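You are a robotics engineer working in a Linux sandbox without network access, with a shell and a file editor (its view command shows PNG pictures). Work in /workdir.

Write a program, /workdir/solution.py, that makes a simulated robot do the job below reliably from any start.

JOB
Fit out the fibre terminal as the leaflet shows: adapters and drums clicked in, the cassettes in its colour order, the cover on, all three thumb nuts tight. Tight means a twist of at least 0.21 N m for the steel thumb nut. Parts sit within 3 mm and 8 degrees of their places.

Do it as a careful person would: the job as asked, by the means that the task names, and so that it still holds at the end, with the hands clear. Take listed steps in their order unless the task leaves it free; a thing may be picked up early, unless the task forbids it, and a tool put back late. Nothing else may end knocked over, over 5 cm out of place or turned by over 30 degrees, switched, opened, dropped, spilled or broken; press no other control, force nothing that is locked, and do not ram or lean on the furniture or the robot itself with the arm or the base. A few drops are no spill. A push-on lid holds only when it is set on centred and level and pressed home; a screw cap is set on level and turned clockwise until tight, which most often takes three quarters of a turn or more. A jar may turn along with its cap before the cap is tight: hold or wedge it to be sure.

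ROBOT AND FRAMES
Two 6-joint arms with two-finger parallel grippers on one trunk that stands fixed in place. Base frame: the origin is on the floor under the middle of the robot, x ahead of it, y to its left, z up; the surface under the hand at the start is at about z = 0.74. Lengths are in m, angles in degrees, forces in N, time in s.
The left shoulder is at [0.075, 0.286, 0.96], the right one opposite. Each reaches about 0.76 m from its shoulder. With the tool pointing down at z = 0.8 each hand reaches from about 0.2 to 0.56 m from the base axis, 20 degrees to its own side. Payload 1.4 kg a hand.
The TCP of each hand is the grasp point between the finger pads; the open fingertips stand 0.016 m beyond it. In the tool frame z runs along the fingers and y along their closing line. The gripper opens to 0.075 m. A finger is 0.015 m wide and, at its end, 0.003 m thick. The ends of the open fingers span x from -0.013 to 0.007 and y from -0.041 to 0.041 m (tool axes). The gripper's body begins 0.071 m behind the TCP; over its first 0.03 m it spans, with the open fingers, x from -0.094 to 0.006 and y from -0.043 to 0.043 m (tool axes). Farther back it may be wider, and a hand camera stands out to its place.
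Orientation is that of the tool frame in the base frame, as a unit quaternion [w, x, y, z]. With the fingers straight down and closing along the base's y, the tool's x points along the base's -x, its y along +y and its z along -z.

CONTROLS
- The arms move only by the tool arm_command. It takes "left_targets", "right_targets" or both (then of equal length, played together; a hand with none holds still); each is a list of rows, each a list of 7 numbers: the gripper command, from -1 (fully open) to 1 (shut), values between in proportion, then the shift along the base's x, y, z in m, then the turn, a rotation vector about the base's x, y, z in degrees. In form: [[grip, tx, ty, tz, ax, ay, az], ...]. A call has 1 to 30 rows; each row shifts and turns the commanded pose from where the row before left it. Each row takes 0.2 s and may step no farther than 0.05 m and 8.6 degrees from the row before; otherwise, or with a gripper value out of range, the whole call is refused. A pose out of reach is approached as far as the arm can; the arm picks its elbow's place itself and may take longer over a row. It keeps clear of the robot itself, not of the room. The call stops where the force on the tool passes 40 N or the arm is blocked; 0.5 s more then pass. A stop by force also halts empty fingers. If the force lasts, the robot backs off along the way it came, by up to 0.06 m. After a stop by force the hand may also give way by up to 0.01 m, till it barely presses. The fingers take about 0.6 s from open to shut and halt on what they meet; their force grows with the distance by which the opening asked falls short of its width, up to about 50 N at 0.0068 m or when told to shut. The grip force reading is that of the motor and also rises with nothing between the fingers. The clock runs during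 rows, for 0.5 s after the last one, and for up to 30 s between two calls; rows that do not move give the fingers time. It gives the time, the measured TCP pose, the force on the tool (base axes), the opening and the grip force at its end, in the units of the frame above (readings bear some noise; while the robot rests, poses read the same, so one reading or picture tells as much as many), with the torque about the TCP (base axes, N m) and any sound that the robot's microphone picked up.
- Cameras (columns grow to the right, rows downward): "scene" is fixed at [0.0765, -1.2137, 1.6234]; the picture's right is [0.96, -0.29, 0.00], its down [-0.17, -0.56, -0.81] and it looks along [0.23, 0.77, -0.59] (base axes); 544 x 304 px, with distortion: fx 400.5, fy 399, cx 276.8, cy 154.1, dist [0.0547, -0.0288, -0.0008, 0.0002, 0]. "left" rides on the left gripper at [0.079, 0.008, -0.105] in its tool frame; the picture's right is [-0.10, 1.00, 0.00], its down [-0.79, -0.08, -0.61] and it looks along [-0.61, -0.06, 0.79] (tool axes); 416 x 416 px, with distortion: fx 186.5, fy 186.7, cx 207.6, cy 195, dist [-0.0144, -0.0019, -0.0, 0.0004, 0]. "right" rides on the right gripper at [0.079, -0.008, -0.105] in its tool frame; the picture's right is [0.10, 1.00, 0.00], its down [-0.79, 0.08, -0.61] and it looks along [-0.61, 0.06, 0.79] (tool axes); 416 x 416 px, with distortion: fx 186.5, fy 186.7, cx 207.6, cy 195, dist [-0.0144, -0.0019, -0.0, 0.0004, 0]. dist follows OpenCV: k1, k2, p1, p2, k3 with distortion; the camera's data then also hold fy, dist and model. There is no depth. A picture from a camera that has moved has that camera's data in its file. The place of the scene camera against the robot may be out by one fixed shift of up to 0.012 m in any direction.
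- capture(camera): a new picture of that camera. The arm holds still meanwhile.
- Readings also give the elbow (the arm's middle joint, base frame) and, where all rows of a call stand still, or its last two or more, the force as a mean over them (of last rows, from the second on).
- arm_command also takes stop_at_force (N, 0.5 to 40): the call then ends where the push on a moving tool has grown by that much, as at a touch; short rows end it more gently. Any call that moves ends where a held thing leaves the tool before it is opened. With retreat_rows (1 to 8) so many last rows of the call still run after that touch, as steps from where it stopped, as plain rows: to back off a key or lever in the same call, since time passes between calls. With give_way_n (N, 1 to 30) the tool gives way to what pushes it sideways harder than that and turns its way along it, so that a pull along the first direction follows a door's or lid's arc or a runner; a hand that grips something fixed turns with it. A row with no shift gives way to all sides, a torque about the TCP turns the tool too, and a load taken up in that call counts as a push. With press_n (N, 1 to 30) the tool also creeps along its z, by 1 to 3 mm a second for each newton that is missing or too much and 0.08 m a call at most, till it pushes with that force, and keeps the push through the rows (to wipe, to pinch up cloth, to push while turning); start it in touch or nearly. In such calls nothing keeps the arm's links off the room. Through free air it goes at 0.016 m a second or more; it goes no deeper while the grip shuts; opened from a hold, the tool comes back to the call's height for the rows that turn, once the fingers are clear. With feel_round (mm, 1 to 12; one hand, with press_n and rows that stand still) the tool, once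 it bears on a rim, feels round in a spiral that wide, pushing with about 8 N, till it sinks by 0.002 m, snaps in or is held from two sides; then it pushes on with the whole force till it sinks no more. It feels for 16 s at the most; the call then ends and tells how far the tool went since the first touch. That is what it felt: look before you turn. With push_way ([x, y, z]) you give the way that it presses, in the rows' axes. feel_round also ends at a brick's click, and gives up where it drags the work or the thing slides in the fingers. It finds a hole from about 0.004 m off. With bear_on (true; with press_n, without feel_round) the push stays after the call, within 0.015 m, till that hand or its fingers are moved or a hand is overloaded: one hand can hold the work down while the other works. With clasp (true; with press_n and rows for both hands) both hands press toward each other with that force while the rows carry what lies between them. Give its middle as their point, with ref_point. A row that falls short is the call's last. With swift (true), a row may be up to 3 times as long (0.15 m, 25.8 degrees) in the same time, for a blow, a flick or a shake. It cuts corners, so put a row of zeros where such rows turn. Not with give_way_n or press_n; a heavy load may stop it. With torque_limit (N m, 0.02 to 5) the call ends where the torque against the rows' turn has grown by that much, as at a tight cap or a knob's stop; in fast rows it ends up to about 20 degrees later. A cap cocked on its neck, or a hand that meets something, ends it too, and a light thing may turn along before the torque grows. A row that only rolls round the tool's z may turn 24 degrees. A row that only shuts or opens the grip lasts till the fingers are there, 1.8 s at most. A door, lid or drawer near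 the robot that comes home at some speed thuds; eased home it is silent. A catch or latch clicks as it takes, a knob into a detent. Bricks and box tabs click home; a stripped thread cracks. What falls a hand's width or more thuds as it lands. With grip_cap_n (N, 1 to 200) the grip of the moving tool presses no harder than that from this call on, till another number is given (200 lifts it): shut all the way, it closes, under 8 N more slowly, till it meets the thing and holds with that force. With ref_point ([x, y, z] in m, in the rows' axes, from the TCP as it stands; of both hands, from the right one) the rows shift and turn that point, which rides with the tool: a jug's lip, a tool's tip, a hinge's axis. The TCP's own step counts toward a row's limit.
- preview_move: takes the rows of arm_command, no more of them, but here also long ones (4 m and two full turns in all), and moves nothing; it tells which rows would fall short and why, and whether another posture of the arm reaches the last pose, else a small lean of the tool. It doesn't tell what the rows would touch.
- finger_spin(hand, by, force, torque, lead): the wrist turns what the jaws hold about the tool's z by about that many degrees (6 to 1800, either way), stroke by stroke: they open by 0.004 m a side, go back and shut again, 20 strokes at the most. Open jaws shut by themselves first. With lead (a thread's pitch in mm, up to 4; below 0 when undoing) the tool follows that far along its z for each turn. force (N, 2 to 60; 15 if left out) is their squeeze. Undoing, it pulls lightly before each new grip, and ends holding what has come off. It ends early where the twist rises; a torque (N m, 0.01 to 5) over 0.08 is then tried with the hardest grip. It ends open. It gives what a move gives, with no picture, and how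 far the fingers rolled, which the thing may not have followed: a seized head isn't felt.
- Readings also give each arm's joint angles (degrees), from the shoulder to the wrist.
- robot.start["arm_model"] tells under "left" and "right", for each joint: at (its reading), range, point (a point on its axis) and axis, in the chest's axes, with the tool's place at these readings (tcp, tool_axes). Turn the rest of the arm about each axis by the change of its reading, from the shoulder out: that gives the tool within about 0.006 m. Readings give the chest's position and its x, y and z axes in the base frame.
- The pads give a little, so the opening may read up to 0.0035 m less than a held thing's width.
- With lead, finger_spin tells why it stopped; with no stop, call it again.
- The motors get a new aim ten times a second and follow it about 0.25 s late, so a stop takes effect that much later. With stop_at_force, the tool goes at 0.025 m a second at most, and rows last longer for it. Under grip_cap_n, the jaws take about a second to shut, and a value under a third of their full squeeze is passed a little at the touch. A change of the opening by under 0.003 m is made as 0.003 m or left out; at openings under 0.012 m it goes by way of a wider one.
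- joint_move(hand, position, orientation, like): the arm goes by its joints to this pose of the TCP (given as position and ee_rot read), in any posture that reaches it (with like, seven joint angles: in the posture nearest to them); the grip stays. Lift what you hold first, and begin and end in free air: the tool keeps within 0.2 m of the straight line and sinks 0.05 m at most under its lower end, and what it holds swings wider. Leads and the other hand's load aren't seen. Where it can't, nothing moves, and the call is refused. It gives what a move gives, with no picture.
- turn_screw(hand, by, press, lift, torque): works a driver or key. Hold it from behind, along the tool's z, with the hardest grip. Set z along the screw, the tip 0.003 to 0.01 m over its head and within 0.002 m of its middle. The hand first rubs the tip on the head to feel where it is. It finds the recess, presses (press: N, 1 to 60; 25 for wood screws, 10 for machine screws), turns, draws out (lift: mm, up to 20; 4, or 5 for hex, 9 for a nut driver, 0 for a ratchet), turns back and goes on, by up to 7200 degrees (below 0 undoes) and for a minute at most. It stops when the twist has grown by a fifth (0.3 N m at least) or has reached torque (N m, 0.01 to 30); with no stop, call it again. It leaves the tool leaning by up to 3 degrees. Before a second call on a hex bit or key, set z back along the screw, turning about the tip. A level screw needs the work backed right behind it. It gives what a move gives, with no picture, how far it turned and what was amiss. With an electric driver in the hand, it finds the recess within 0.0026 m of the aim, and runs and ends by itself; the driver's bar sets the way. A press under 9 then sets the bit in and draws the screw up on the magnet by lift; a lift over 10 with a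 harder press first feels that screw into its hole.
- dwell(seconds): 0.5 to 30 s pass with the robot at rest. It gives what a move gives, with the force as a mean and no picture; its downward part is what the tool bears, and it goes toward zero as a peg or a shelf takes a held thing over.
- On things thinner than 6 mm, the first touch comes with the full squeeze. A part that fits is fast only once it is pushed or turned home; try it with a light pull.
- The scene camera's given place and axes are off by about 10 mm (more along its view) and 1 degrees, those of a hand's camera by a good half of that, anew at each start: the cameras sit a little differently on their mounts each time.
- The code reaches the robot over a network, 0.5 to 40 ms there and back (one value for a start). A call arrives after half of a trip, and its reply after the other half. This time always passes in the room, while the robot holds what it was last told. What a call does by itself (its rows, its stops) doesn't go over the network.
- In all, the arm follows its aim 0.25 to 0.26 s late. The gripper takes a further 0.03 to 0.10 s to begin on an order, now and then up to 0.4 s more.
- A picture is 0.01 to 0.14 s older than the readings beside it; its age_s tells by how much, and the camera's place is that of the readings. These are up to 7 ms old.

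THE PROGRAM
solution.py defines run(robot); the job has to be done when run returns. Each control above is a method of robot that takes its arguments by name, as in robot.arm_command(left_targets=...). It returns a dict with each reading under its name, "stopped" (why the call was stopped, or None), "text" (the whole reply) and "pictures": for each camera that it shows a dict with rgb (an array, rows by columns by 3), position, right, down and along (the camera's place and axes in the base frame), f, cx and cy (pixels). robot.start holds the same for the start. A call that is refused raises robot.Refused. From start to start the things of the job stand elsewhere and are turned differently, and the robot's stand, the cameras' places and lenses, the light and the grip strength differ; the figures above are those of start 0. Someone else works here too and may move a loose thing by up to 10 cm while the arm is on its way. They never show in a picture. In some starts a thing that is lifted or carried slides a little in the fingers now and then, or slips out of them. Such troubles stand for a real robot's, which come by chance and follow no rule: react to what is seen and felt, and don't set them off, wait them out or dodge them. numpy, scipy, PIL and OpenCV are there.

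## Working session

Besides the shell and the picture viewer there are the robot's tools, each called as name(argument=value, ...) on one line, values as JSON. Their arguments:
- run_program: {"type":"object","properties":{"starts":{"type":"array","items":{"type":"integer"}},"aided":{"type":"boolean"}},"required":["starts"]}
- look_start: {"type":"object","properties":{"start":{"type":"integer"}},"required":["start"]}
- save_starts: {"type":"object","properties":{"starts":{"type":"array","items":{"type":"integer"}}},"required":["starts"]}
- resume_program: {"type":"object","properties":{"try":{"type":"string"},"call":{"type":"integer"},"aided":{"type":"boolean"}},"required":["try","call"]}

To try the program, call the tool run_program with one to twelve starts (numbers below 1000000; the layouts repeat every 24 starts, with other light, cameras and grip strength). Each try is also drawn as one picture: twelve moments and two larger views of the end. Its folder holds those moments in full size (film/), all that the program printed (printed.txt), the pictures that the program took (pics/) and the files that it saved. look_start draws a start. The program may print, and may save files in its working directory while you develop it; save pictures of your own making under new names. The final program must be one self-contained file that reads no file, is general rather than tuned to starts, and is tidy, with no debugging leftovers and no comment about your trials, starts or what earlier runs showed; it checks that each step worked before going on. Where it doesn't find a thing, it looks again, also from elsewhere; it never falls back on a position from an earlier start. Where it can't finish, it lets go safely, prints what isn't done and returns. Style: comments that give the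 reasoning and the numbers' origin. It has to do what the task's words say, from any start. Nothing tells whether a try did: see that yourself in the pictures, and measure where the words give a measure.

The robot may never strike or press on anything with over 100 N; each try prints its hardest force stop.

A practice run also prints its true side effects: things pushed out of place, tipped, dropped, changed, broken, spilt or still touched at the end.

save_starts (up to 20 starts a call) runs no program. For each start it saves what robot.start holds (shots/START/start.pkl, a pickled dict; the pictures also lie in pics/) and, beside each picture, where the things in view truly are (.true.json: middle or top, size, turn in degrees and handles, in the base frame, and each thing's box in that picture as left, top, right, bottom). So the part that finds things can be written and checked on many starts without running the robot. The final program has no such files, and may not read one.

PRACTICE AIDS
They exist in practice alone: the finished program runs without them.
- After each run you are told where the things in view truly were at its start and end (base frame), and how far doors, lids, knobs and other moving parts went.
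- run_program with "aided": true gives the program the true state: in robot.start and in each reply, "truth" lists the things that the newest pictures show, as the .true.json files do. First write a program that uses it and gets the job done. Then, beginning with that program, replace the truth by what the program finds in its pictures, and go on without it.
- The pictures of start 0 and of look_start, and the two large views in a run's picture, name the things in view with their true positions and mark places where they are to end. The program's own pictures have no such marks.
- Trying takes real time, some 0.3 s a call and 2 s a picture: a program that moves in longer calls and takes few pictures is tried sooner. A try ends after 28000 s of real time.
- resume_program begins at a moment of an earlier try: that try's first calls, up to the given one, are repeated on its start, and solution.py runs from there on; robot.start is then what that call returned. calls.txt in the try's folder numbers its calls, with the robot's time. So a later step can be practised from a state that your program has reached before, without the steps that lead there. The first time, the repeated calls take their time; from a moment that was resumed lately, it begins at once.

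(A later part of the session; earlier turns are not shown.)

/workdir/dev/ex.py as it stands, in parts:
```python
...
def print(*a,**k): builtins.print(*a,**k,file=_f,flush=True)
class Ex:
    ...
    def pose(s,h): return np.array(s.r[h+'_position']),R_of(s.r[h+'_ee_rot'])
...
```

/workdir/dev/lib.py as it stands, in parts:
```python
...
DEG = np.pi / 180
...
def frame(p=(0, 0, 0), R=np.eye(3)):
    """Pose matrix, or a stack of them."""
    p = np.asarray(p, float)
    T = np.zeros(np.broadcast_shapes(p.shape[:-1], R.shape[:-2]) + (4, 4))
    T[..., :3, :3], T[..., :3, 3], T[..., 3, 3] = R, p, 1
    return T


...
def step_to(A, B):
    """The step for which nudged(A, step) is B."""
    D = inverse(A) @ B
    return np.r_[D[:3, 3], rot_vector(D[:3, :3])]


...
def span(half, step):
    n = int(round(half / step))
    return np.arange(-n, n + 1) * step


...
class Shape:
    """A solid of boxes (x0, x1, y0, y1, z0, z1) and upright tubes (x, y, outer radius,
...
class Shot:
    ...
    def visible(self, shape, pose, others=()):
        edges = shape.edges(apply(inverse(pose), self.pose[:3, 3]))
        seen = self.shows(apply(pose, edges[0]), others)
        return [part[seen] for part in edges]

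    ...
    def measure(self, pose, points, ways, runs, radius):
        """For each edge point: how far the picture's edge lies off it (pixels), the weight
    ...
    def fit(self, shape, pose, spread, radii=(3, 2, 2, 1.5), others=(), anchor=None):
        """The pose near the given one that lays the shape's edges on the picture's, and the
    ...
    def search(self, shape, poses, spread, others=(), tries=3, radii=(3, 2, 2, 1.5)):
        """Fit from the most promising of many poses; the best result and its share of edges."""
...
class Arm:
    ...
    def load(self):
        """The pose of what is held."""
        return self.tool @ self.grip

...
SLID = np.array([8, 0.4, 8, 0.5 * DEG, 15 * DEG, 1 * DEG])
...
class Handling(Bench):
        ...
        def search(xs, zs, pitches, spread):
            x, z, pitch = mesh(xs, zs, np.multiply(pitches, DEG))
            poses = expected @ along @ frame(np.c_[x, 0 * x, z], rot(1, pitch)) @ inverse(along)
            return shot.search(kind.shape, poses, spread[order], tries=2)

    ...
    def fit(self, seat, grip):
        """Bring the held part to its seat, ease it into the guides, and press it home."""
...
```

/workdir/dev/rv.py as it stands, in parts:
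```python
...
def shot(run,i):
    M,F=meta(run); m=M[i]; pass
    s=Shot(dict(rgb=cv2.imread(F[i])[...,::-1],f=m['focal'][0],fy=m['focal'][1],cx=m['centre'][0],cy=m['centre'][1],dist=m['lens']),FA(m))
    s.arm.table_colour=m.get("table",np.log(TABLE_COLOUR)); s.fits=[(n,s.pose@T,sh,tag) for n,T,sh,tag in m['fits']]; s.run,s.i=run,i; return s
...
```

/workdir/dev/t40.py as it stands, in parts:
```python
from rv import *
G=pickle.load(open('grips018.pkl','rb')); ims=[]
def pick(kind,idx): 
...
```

```bash
cd /workdir; W=260 dev/cl 018_start158 186 193; dev/lg 018_start158 225 280 "took|grip|landed|rested|inside|wigg" | cut -c1-110| tail -9; W=260 dev/cl 018_start162 360 368;  W=260 dev/cl 018_start168 101 107; W=230 dev/cl 018_start147 259 269
```

```text
186 270.0 arm r 1 g1.00 [1.2 0 0.4] [0 0 0] > [482.1 -1.3 48.8] [1.0 1.1 -0.5] [-0.02 0.0 0.02] 20.6 52.1 
187 271.5 arm r 5 g1.00 [-9.1 -6.5 -21.4] [-1.7 2.3 0] > [478.1 -2.5 42.9] [-3.3 -3.1 4.3] [0.03 0.0 -0.01] 20.6 52.1 
191 277.3 arm r 13 g1.00 [0.3 -0.9 -1.3] [-0.2 0 0.2] > [479.8 -3.3 43.1] [-1.6 -1.2 3.8] [0.0 0.01 0.02] 20.6 52.3 
192 279.4 arm r 13 g1.00 [0 0 0] [0.3 0.2 -0.7] > [473.5 -18 29.2] [-1.5 -1.2 1.1] [0.05 -0.03 0.0] 0.0 40.4 ['stopped in row 8 (right hand): the held thing left the tool; the commanded pose is now the measured one']
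193 280.8 arm r 4 g1.00 [-0.5 -0.4 103.7] [0 0 0] > [473.2 -19.2 129.5] [-4.4 -2.2 -1.3] [0.04 -0.01 -0.02] 0.0 40.2 
[258s c176 p44] wiggled [1.7 -0.9 4.2 0.1 -0.6 0]
[262s c177 p44] wiggled [-7.6 -2 -1.8 -0.2 1.2 -0.2]
[264s c180 p45] grip 20.6 [-0.1 0 0 0 0.3 0] 0.78 free [-10.6 0 4.2 0 2.3 0] 0.64
[264s c180 p45] inside [3.2 -0.3 -2.3 -0.4 1.5 -0.3]
[268s c184 p46] grip 20.6 [0 0.1 0 0 0 0] 0.86 free [2.8 -0.1 -1.4 0 -0.2 0] 0.81
[272s c187 p46] landed [-5.8 1.7 4.3 0.2 1.3 0.2] depth 5.9
[274s c190 p47] grip 20.6 [0.1 0 0 0 0.1 0] 0.89 free [1.2 0 -0.7 0 0.2 0] 0.9
[274s c190 p47] rested [-5.3 1.3 5.6 0.1 1.2 0.2]
[277s c191 p47] wiggled [-4.4 0.9 5.6 0.2 1 0.1]
360 461.4 arm r 1 g0.23 [2.3 -1.2 2.5] [0 0 0] > [314.1 -529.1 21.1] [-0.5 0.7 -0.3] [0.0 -0.01 0.0] 29.0 0.1 
361 462.1 arm r 1 g0.23 [1.2 -0.5 1.7] [0 0 0] > [316.6 -529.8 22.9] [1.7 -2.1 -1.7] [-0.06 -0.02 0.03] 29.0 0.0 
362 463.0 arm r 1 g1.00 [0 0 0] [0 0 0] {'grip_cap_n': 200} > [316.8 -531.1 24.5] [-0.1 0.9 0.6] [0.0 0.02 -0.01] 14.0 59.9 
363 464.0 arm r 2 g1.00 [0 0 35.1] [0 0 0] > [315.3 -529.7 57.1] [0.7 -0.3 -2.3] [-0.04 -0.02 0.0] 14.0 59.4 
366 471.6 arm r 30 g1.00 [43.7 376.6 76] [6.1 -0.4 181.9] > [361.5 -157.9 135.8] [-3.4 -1.2 -0.6] [-0.04 -0.01 -0.01] 14.0 60.1 
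367 473.2 arm r 5 g1.00 [-16 43.7 -26.5] [0.9 -1 20.2] > [348.1 -118.8 136.2] [0.2 0.9 -0.3] [0.01 0.02 0.0] 0.0 46.1 ['heard: thud' 'stopped in row 3 (right hand): the held thing left the tool; the commanded pose is now the measured one']
368 474.0 arm r 1 g1.00 [0 0 0] [0 0 0] > [348.1 -118.8 136.2] [0.7 -0.3 0.8] [0.02 -0.02 0.05] 0.0 45.8 
101 170.9 arm r 1 g0.25 [1.9 -0.5 1.8] [0 0 0] > [511.7 -415.8 51.1] [-2.1 0.7 -0.2] [0.02 0.01 0.01] 28.3 0.1 
102 171.8 arm r 1 g1.00 [0 0 0] [0 0 0] {'grip_cap_n': 200} > [511.3 -416.2 51.2] [1.3 -0.6 -0.2] [0.04 0.29 0.0] 13.8 50.5 
103 172.8 arm r 2 g1.00 [3.2 -0.2 41.6] [0 -1 0] > [508.1 -414.7 74.3] [-2.1 0.7 -4.7] [-0.01 0.01 -0.04] 13.8 50.4 
106 175.6 arm r 29 g1.00 [-24.8 290.4 54.5] [8.2 5.6 181.7] > [511.7 -416.9 164.8] [-0.6 -0.4 0.7] [0.01 -0.01 0.03] 0.0 33.8 ['stopped in row 3 (right hand): the held thing left the tool; the commanded pose is now the measured one']
107 176.4 arm r 1 g1.00 [0 0 0] [0 0 0] > [511.7 -416.9 164.8] [-0.3 0.1 -0.1] [0.02 -0.01 0.0] 0.0 34.6 
261 384.7 arm l 1 g-0.39 [1 -3.7 -8.1] [0 0 -1.1] > [337.3 279.2 35] [1.6 -0.3 0.7] [0.05 0.09 0.04] 51.9 0.1 
262 385.4 arm l 1 g-0.39 [0.4 -1.7 -0.5] [0 0 0] > [337.6 276.8 34.7] [0.2 0.4 1.0] [0.01 0.05 -0.06] 51.9 0.0 
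263 386.8 arm l 4 g-0.39 [-5.9 0.9 -18.7] [0.3 1.2 0.1] > [334 276.8 19.5] [-1.2 2.2 9.0] [0.11 -0.19 0.01] 51.9 0.0 
264 387.7 arm l 1 g1.00 [0 0 0] [0 0 0] {'grip_cap_n': 200} > [334.6 276.5 19.6] [-1.6 0.6 3.0] [0.02 -0.01 -0.01] 37.4 60.2 
265 388.6 arm l 2 g1.00 [5.8 -0.9 38.9] [-0.3 -1.2 -0.1] > [333.3 275.1 50] [1.1 1.5 -1.3] [0.02 -0.04 -0.04] 37.4 59.8 
268 393.4 arm l 15 g1.00 [96.6 -344.1 42.4] [11.9 4 -20.2] > [429.1 -65.7 94.8] [-6.1 6.2 -1.1] [-0.05 -0.02 -0.03] 37.1 59.6 
269 394.5 arm l 2 g1.00 [-4.1 4.2 33.2] [0 0 0] > [426.2 -64.3 126.8] [-5.0 5.1 -1.0] [-0.06 -0.04 -0.03] 37.1 60.1 
```

```bash
cd /workdir; for s in 168 171 172 163; do echo == $s; dev/lg 018_start$s 215 680 "landed|pulled|stroke|turn |height|twist|TROUBLE|TEST" | sed -E 's/^\[([0-9]+)s c[0-9]+ (p[0-9]+)\]/\1 \2/; s/the (right|left) arm: stopped in //; s/\((right|left) hand\): the torque grew by the amount asked; the commanded pose is now the measured one/TQ/' | awk '/twist/{printf "[%s %s %s] ", $4,$5,$7; next} /height/{printf "h%s ",$4; next} /turn 8/{printf "(%s) ",$6; next} /TROUBLE/{printf "T "; next} {print ""; printf "%s ", $0}' | cut -c1-420; echo; done
```

```text
== 168

215 p36 landed [0 3.2 0.6 0.8 0.2 0.3] depth 11.2 
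242 p41 stroke [210 0] 105.0 8 
256 p43 landed [-2 1.5 6.3 0.1 0.9 0.2] depth 7.6 
264 p44 pulled [-0.1 -1.4 19.2 -0.5 5.4 0] [-0.4 1.2 -1.2] [-4.7 -1.3 1.5] 
274 p45 landed [-4.9 1.5 5.6 0.2 1.3 0] depth 7.6 
282 p46 pulled [0.1 0.1 19.5 0.4 2.6 0.6] [0.4 -0.3 -1.4] [2.4 0.6 3.1] 
291 p47 landed [-6.3 1.3 5 0.3 1.3 0.1] depth 7.6 
301 p48 pulled [-1 -1.9 20.4 -0.2 3.3 -0.6] [-0.5 0.4 -0.6] [0.8 -0.7 2.3] 
311 p49 landed [-4.2 1.3 6.2 0.4 1.6 0] depth 7.6 
320 p50 pulled [-0.7 -2.1 17.9 -0.1 1.4 -0.5] [0.5 0.6 -1] [4.5 1.1 3.4] 
331 p51 landed [-4.6 0.3 6.9 0.2 0.7 0] depth 7.6 T 
344 p52 stroke [210 0] 105.0 8 (0.06) h5.19 (0.04) h4.17 (0.07) h4.5 (0.08) h4.08 (0.06) h2.69 (0.07) h2.03 (0.04) h2.23 (0.06) h1.34 (0.04) h0.78 (0.06) h0.36 (0.07) h0.55 
577 p64 turn stopped row 29 (right hand): the held thing left the tool; the commanded pose is now the measured one - (-0.02) 
596 p65 turn stopped row 21 (right hand): the torque grew by the amount asked; the commanded pose is now the measure 
596 p65 turn 200 26.0 -0.01 [0 0 0 0] 
597 p65 TEST right cover nut True [0 -0.08 0.05] [100 -0.08 0.03] [200 -0.19 0.14] [200 -0.24 0.18] [300 -0.54 0.23] [300 -0.65 0.24] [400 -1.03 0.28] [400 -1.45 0.29] [0 -1.23 0.04] 
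645 p71 stroke [112.5 0] 60.0 16 
659 p73 landed [-0.8 -0.2 5.6 0.7 0.7 -0.1] depth 7.6 
669 p74 pulled [0.4 -0.6 6.8 0 2.4 -0.3] [-3.1 1.4 -4.5] [24.3 -14.8 10.2] 

== 171

238 p44 landed [-1.1 2.9 9.5 1 0.3 0.2] depth 11.2 
278 p50 stroke [165 -45] 60.0 8 
291 p52 landed [0.2 1.5 5.1 0.2 0.2 0.3] depth 7.6 
299 p53 pulled [0.3 1.1 19.6 -0.1 9 0.2] [2.4 -0.9 0] [-14.5 7.1 -2.6] 
310 p54 landed [-3.5 0.9 6.6 0 1.2 0] depth 7.6 
318 p55 pulled [1.1 0 7.7 -0.3 2.4 0.4] [-3.9 1.9 -4.8] [18.8 -7 8.1] 
323 p55 stroke [165 -45] 60.0 8 (0.05) h4.39 (0.05) h3.78 (0.02) h3.39 (0.12) h2.73 (0.07) h2.01 (0.09) h1.37 (0.06) h0.95 (0.07) h0.22 (0.06) h-0.38 (0.08) h-0.79 (0.08) h-0.56 
531 p67 turn stopped row 4 (left hand): the torque grew by the amount asked; the commanded pose is now the measured o (-0.11) 
548 p68 turn stopped row 19 (left hand): the torque grew by the amount asked; the commanded pose is now the measured  
548 p68 turn 200 26.0 -0.12 [0 0 0 0] 
549 p68 TEST left cover nut True [0 -0.31 -0.02] [100 -0.32 0.07] [200 -0.51 0.16] [200 -0.51 0.12] [300 -0.73 0.22] [300 -0.78 0.23] [400 -1.11 0.26] [400 -1.56 0.31] [0 -1.45 0.01] [500 -2.29 0.3] [500 -2.85 0.33] [650 -4.7 0.28] [650 -6.87 0.22] [800 -9.86 0.21] [800 -12.65 0.46] [1000 -16.93 0.22] [1000 -20.59 0.26] [1300 -26.53 0.31] [1300 -32.45 0.25] [0 -32.07 0.08] T 
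578 p70 stroke [150 -45] 45.0 8 T 
584 p71 stroke [150 -45] 45.0 8 T 
588 p72 stroke [172.5 0] 105.0 8 T 
592 p73 stroke [150 -45] 45.0 8 T 
596 p74 stroke [172.5 -15] 90.0 8 T 
600 p75 stroke [135 -45] 30.0 8 T 
604 p76 stroke [172.5 0] 105.0 8 T 
609 p77 stroke [150 -45] 45.0 8 T 
613 p78 stroke [172.5 -30] 75.0 8 T 
617 p79 stroke [172.5 -15] 90.0 8 T 

== 172

276 p49 landed [-1.8 1.7 6.4 0.4 1.5 -0.4] depth 11.2 
315 p55 stroke [165 -37.5] 60.0 16 
329 p57 landed [-1.2 1.2 4.5 -0.1 0.5 -0.1] depth 7.6 
337 p58 pulled [-0.6 1.6 8.7 -0.9 1.7 -0.3] [0.4 -0.5 -4.3] [-82.1 30.2 -15.9] 
342 p58 stroke [165 -30] 60.0 16 (0.06) h3.8 (0.05) h3.29 (0.05) h2.71 (0.06) h2.14 (0.08) h1.56 (0.06) h1.05 (0.06) h0.73 (0.02) h0.13 (0.04) h-0.29 (0.04) h-0.93 (0.03) h-1.29 (0.03) h-1.23 (0.03) h-1.23 
593 p72 turn stopped row 27 (left hand): the held thing left the tool; the commanded pose is now the measured one -16 (-0.03) 
610 p73 turn stopped row 13 (left hand): the torque grew by the amount asked; the commanded pose is now the measured  
610 p73 turn 200 26.6 0.0 [0 0 0 0] 
611 p73 TEST left cover nut True [0 -0.05 -0.01] [100 -0.12 0.02] [200 -0.13 0.07] [200 -0.13 0.1] [300 -0.36 0.21] [300 -0.36 0.2] [400 -0.59 0.23] [400 -0.75 0.26] [0 -0.6 0.0] 

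== 163

241 p41 stroke [180 -30] 75.0 8 
254 p43 landed [-0.9 1.4 6.5 0.2 0.3 0.1] depth 7.6 
262 p44 pulled [1.3 -0.5 8.4 -0.1 3 -0.2] [-4.4 1.9 -5] [12.2 -4.6 4.8] 
267 p44 stroke [180 -30] 75.0 8 T 
274 p45 stroke [180 -30] 75.0 8 T 
278 p46 stroke [165 -45] 60.0 8 (0.03) h3.72 (0.06) h2.71 (0.06) h2.03 (0.13) h1.24 (0.1) h0.9 (0.1) h0.59 
402 p53 turn stopped row 17 (left hand): the torque grew by the amount asked; the commanded pose is now the measured  (-0.08) 
418 p54 turn 200 26.6 0.05 [-4 1.8 -0.7 -86.6] 
419 p54 TEST left cover nut False 
421 p55 stroke [180 -30] 75.0 8 (-0.01) h-0.27 (0.08) h-0.97 
484 p59 turn 200 26.1 0.06 [-7.9 2.7 -1.9 -118.3] 
485 p59 TEST left cover nut False 
487 p60 stroke [180 -30] 75.0 8 (0.07) h-1.71 (0.02) h-1.88 
547 p64 turn stopped row 11 (left hand): the torque grew by the amount asked; the commanded pose is now the measured  
547 p64 turn 200 26.0 -0.07 [0 0 0 0] 
548 p64 TEST left cover nut True [0 -0.17 -0.01] [100 -0.22 0.05] [200 -0.34 0.11] [200 -0.4 0.1] [300 -0.83 0.22] [300 -1.36 0.18] [400 -2.61 0.16] [400 -3.79 0.13] [0 -3.6 0.03] [500 -4.93 0.21] [500 -5.79 0.29] [650 -7.38 0.34] [650 -9.28 0.31] [800 -11.62 0.31] [800 -14.47 0.31] [1000 -18.09 0.37] [1000 -21.8 0.33] [1300 -27.08 0.34] [1300 -32.19 0.38] [0 -31.96 0.06] T 
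577 p66 stroke [135 -37.5] 30.0 8 T 
583 p67 stroke [180 -30] 75.0 8 T 
588 p68 stroke [180 -15] 90.0 8 T 
591 p69 stroke [180 -30] 75.0 8 T 
595 p70 stroke [180 -30] 75.0 8 T 
598 p71 stroke [165 -37.5] 60.0 8 T 
602 p72 stroke [165 -37.5] 60.0 8 T 
606 p73 stroke [150 -37.5] 45.0 8 T 
610 p74 stroke [180 -30] 75.0 16 T 
614 p75 stroke [180 -30] 75.0 16 T 
618 p76 stroke [180 0] 105.0 8 T 
```

```bash
cd /workdir; cat > dev/ls.py <<'E'
import re,sys,glob,numpy as np
from collections import defaultdict
R=defaultdict(list)
for f in sorted(sum((glob.glob(f'/workdir/runs/{a}*/log.txt') for a in sys.argv[1:]),[])):
    for l in open(f):
        m=re.match(r'\[(\d+)s c(\d+) p(\d+)\] (.*)',l)
        if not m: continue
        t=m[4]
        if t.startswith('PLAN fit'): w=t.split(); tilt=int(w[-3]); kind=[k for k in('adapter','splitter','cassette','nut','capsule','drum','grommet','cover') if k in t][0]; n=0
        if t.startswith('landed'):
            v=[float(x) for x in re.findall(r'-?\d+\.?\d*',t)]; R[kind].append([tilt,n,v[0],v[1],v[2]-v[6],0]); n+=1
        if t.startswith('wiggled') and R[kind]: R[kind][-1][5]+=1
for k,v in R.items():
    if k!='capsule': print(k,' '.join(f'{"+" if a[1] else "|"}t{a[0]}({a[2]:.1f},{a[3]:.1f},{a[4]:.0f}){"w"*a[5]}' for a in sorted(v,key=lambda a:a[0])))
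E
python dev/ls.py 018; dev/cl 018_start168 176 192
```

```text
adapter |t8(0.3,0.9,-5) |t8(-0.6,0.0,-5) |t8(-1.0,1.2,0)ww |t8(-0.4,0.5,-6) |t8(-0.4,0.7,-4)w |t8(0.1,-0.4,-1)w |t8(-0.2,-0.6,-6) |t8(0.3,0.3,-1)w |t8(-1.1,-0.4,-6) |t8(0.4,-0.9,-1)w |t8(-1.9,-0.8,-3)www +t8(-1.6,-1.1,-4)www +t8(0.6,-0.5,2)w |t8(-0.4,-0.8,-6) |t8(-0.6,-0.8,-5) |t8(0.5,-0.5,-5) |t8(0.1,-1.1,-6) |t8(-1.1,-0.8,0)w |t16(-1.2,-2.7,1)w |t22(-2.0,-0.4,-3)www +t22(-2.0,-1.2,-6) |t28(-3.0,0.5,-5) |t28(-0.7,-1.0,0)w
splitter |t22(0.3,0.9,-7) |t28(-1.4,1.1,-6) |t28(-0.6,0.9,-4)w |t28(-2.3,-0.8,-1)w
drum |t8(-2.6,1.7,-8) |t16(-1.9,-1.9,-2)w |t16(8.8,-0.9,4)ww +t16(-1.9,-1.0,-13) |t22(-2.7,-2.7,-13) |t28(-2.8,0.5,-6) |t35(-3.7,-0.8,-12)
grommet |t8(0.5,1.0,-2)w |t8(0.4,0.7,-1)w |t8(0.8,1.1,-4)w |t8(-0.7,1.1,-5)w |t8(-0.4,0.3,-4)w
cover |t8(-0.0,3.2,-11) |t22(-1.1,2.9,-2)ww |t35(-3.3,1.9,-4)w |t35(-1.8,1.7,-5)w
nut |t8(-0.9,1.4,-1) |t8(-2.0,1.5,-1) +t8(-4.9,1.5,-2) +t8(-6.3,1.3,-3) +t8(-4.2,1.3,-1) +t8(-4.6,0.3,-1) |t8(0.2,1.5,-2) +t8(-3.5,0.9,-1) |t16(-0.8,-0.2,-2) |t16(-1.2,1.2,-3)
176 262.5 arm r 16 g1.00 [2.4 1.6 -0.3] [-2.3 -4.5 -111.9] > [483.6 -238.3 92.5] [-4.0 0.1 0.7] [-0.01 -0.06 0.01] 26.3 50.2 
177 263.2 arm r 1 g1.00 [4.8 1.1 25.4] [0.3 -1.4 0] > [482.5 -239.1 105.6] [-2.6 -1.3 -0.9] [0.05 -0.07 -0.02] 26.3 50.4 
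180 268.9 arm r 16 g1.00 [-1.3 -2.3 0.3] [0.2 4.5 111.9] > [483 -242.3 109.6] [1.2 -0.3 -1.3] [-0.02 0.0 -0.04] 26.3 50.4 
181 269.6 arm r 1 g1.00 [-1.9 -0.6 -8.5] [2 -5.1 0] > [480.5 -241.3 100.4] [2.8 1.3 -0.7] [0.01 0.03 -0.03] 26.3 50.3 
184 272.2 arm r 1 g1.00 [-1.3 -0.3 -0.2] [0.2 -2 -0.3] > [478.5 -241.1 100.4] [3.5 0.3 -0.4] [-0.02 0.1 -0.04] 26.3 49.5 
185 273.6 arm r 4 g1.00 [-7.9 -1.3 -17] [-0.3 2 0] > [474.3 -242.1 93.1] [-1.9 0.2 2.7] [0.03 -0.03 -0.04] 26.3 50.1 
186 276.7 arm r 13 g1.00 [-0.1 0 0] [-0.1 0 0.2] > [478.3 -241.4 93] [1.3 0.1 2.3] [0.04 0.01 -0.01] 26.3 50.1 
187 280.4 arm r 16 g1.00 [7.3 5.6 1.1] [-1.4 -5.4 -111.6] > [482.4 -237.5 93.4] [-3.0 0.1 0.3] [-0.15 -0.06 0.0] 26.3 50.0 
188 281.2 arm r 1 g1.00 [4.6 0.3 25.4] [0.1 -1.3 0] > [481.8 -237.8 106.7] [-0.5 1.2 -1.2] [-0.02 -0.07 0.01] 26.3 49.5 
191 286.6 arm r 16 g1.00 [-4.8 -4.3 -1.2] [0.2 6.6 111.1] > [478.2 -240.7 109.3] [-3.9 0.3 -1.8] [-0.02 -0.05 -0.01] 26.3 50.1 
192 287.3 arm r 1 g1.00 [-1.7 -0.8 -8.7] [0.7 -1.9 0] > [476.3 -241.4 100.2] [1.4 0.7 -0.3] [-0.02 0.0 -0.01] 26.3 50.2 
```

```bash
cd /workdir/dev; export OMP_NUM_THREADS=1 OPENBLAS_NUM_THREADS=1; python rv.py 018_start168 43 44 45 47 018_start171 52 53 54 55 k=6 crop=320 n=4; ./lg 018_start168 240 304 "grip|took"; ./lg 018_start171 275 320 "grip|took"
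```

```text
[240s c159 p40] took thumb nut error 1.62 26.8 [-1.4 0 -1.1 0 -0.1 0]
[242s c162 p41] grip 26.8 [0.7 0.1 0 -0.1 0.8 0] 1.0 free [-0.2 0.1 1 -0.2 1.5 0] 0.99
[247s c165 p42] grip 26.5 [-0.3 0.1 0.1 0 2.4 0] 0.94 free [-1.4 0 0.8 -0.1 3.9 0] 0.93
[252s c171 p43] grip 26.5 [-0.3 0.1 0 0 0.9 0] 0.93 free [-0.5 0 0 0 1.3 0] 0.93
[264s c179 p44] grip 26.3 [0.1 -0.1 0.1 0 5.5 0] 0.98 free [-3.2 -0.1 2.5 0 8.4 0] 0.98
[271s c183 p45] grip 26.3 [-0.4 0 0 0 0.9 0] 0.81 free [0.4 0 -0.8 0 1.3 0] 0.81
[282s c190 p46] grip 26.3 [-0.5 0 0 0 2.1 0] 0.75 free [-9.6 0.1 6.3 -0.1 11.1 0] 0.91
[288s c194 p47] grip 26.3 [-0.2 0 0 0 0.8 0] 0.71 free [-8.6 0 8.1 0 2.2 0] 0.87
[301s c202 p48] grip 26.3 [0.2 0.1 0.1 0 3.6 0] 0.85 free [-3.6 0 2.2 -0.1 6.4 0] 0.88
[276s c183 p49] took thumb nut error -0.4 26.5 [-0.9 0 0.4 0 0.2 0]
[278s c186 p50] grip 26.5 [0 0.1 0 0 1 0] 0.86 free [-0.7 0.1 0.5 -0.1 1.6 0] 0.89
[283s c189 p51] grip 26.5 [0.1 0.1 0 0 0.1 0] 0.95 free [0.4 0.1 -0.4 0 0 0] 0.96
[288s c195 p52] grip 26.5 [0.2 0 0 0 -0.3 0] 0.96 free [0.4 0 -0.2 0 -0.5 0] 0.95
[299s c202 p53] grip 26.3 [1 0.1 0 0 -1 0] 0.6 free [-1 0.1 0.1 -0.1 8 0] 0.92
[307s c207 p54] grip 26.3 [-0.1 0.1 0 0 0.3 0] 0.77 free [-1.3 0.1 1.2 -0.1 0 0] 0.77
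[318s c214 p55] grip 26.0 [-2.1 -0.1 0 0 1.6 0] 0.88 free [-2.8 -0.1 0.3 0 2.4 0] 0.9
```

View /workdir/v/a.png

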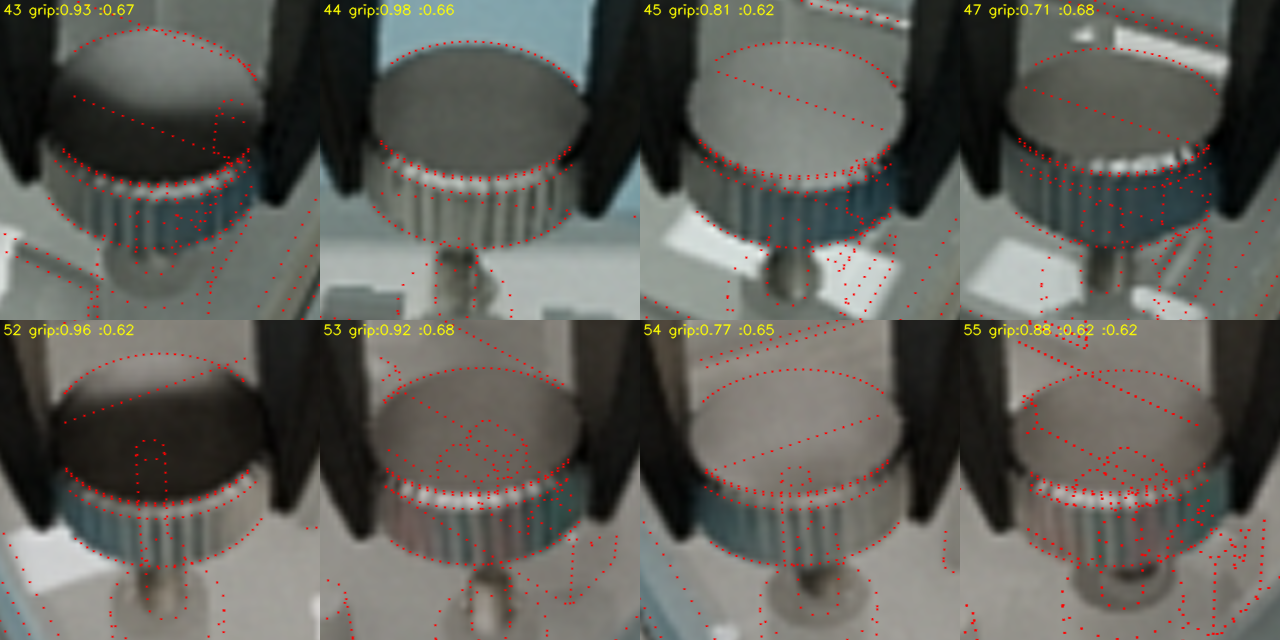

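```bash
cd /workdir/dev; export OMP_NUM_THREADS=1 OPENBLAS_NUM_THREADS=1; cat > t41.py <<'E'
from rv import *
from scipy.optimize import minimize
G=pickle.load(open('grips018.pkl','rb'))
kind=sys.argv[1]
MK={'capsule':(lambda p: Shape(tubes=[(0,0,p[0],0,p[1],p[2]),(0,0,p[3],0,p[2],p[4]),(0,0,p[5],0,29.6,30)],spacing=1),[10.3,.5,24.3,11,28.6,10]),
    'drum':(lambda p: Shape(tubes=[(0,0,p[0],0,p[1],p[2]),(0,0,p[3],p[4],p[2],p[5])],spacing=1),[14.2,.3,19.4,16.3,12.1,21.8])}
mk,p0=MK[kind]
L=[];E0=None
for run,i,k,n,E in G:
    if k!=kind or n>3: continue
    if n==1: E0=E
    s=shot(run,i); L.append((s,s.pose@E0,n))
print(len(L))
SP=np.array([1.2,.3,.6,.3*DEG,1*DEG,.5*DEG])
def ev(p,show=0):
    sh=mk(p); c=0; out=[]
    for s,T,n in L:
        P,share=s.search(sh,T@frame(np.c_[span(4,1),0*span(4,1),0*span(4,1)]),SP,tries=1); d=step_to(T,P)
        off,w,_=s.measure(P,*s.visible(sh,P),1.5); c+=np.mean((w>0)*np.exp(-off**2/.3))-.01*(d[2]/.6)**2-.002*(d[0]/1.2)**2; out.append(np.r_[DEV.six(d),share])
        if show: F,sh2=s.fit(sh,P,SLID); out[-1]=np.r_[out[-1],DEV.six(step_to(T,F))[[0,2,4]],sh2]
    if show: np.set_printoptions(precision=2); print(np.median(out,0),np.std(out,0))
    return -c/len(L)
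print(ev(p0,1)); r=minimize(ev,p0,method='Nelder-Mead',options=dict(maxfev=160,initial_simplex=np.vstack([p0,p0+.4*np.eye(len(p0))]))); print(r.x.round(2),ev(r.x,1))
E
python t41.py capsule & python t41.py drum > /tmp/d.txt; wait; cat /tmp/d.txt
```

```text
33
[ 1.89 -0.01 -0.11  0.01  0.27 -0.    0.74  2.75 -1.84  1.7   0.84] [1.86 0.06 0.1  0.02 0.27 0.   0.1  2.23 1.01 0.49 0.07]
-0.5587797368143659
[ 1.64 -0.04 -0.19  0.02  0.16 -0.    0.87  1.95 -0.4   0.3   0.88] [1.83 0.06 0.26 0.02 0.24 0.   0.06 2.13 1.07 0.4  0.06]
[10.55  1.11 24.44 10.83 28.9   9.45] -0.6963957180177068
20
[ 2.42 -0.02  0.29 -0.    0.02  0.    0.69  0.32  0.93  0.96  0.8 ] [1.85 0.15 0.35 0.03 0.43 0.   0.11 2.64 1.68 0.9  0.1 ]
-0.4840561660780458
[ 3.51  0.12  0.29  0.01 -0.13  0.    0.83  2.92  0.7  -0.09  0.83] [2.02 0.19 0.6  0.02 0.23 0.   0.08 1.94 1.27 0.44 0.07]
[14.53  0.09 19.9  16.25 11.61 22.11] -0.620320533381207
```

```bash
cd /workdir; wc -l src/*; cat build; ls dev runs | head -150
```

```text
   192 src/a_base.py
   103 src/b_shapes.py
   233 src/c_parts.py
   312 src/d_vision.py
   230 src/e_arm.py
   356 src/f_bench.py
   466 src/g_hands.py
   495 src/h_plan.py
  2387 total
#!/bin/bash
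# dev/lib.py: all parts with the debug lines; final.py: without them
cd /workdir; (echo "import sys; sys.path.insert(0,'/workdir/dev'); from devtools import DEV"; cat src/[a-z]_*.py) > dev/lib.py
cat src/[a-z]_*.py | grep -v '#dbg' > final.py
dev:
__pycache__
ba.py
ba2.py
body.pkl
cal.pkl
cl
cm.py
col.pkl
devtools.py
e1.py
e2.py
e3.py
e4.py
e5.py
e6.py
e7.py
e8.py
e9.py
ed.py
ex.py
geo.py
grips018.pkl
gs.py
gs2.py
h0.pkl
h1.pkl
h2_0.pkl
h2_1.pkl
k2.py
kin.py
lab.pkl
lg
lib.py
ls.py
m1.out
mock.py
mounts.pkl
mv.py
o1.txt
o2.txt
rv.py
sm
stock_1.bak
stock_1.pkl
stock_96.bak
stock_96.pkl
stock_all.pkl
sv.py
sv007.pkl
t1.py
t10.py
t11.py
t12.py
t13.py
t14.py
t15.py
t16.py
t17.py
t18.py
t19.py
t2.py
t20.py
t21.py
t22.py
t23.py
t24.py
t25.py
t26.py
t27.py
t28.py
t29.out
t29.py
t29b.py
t3.py
t30.py
t31.py
t32.py
t33.py
t34.py
t35.py
t36.py
t37.py
t38.py
t39.py
t4.py
t40.py
t41.py
t42.py
t43.py
t5.py
t6.py
t7.py
t8.py
t9.py
u.py
x1.py
x2.py
x3.py
x4.py
x5.py
zoom.py

runs:
002_start1
003_start0
004_start0
004_start24
006_start0
007_start1
007_start12
007_start13
007_start14
007_start17
007_start18
007_start2
007_start22
007_start23
007_start3
007_start7
007_start9
008_start0
008_start24
008_start48
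009_start0
009_start24
010_start20
010_start8
011_start100
011_start101
011_start104
011_start110
011_start111
011_start112
011_start114
011_start115
011_start116
011_start118
011_start96
011_start99
012_start120
012_start139
013_start120
013_start124
013_start125
013_start126
013_start128
013_start130
013_start131
013_start135
```

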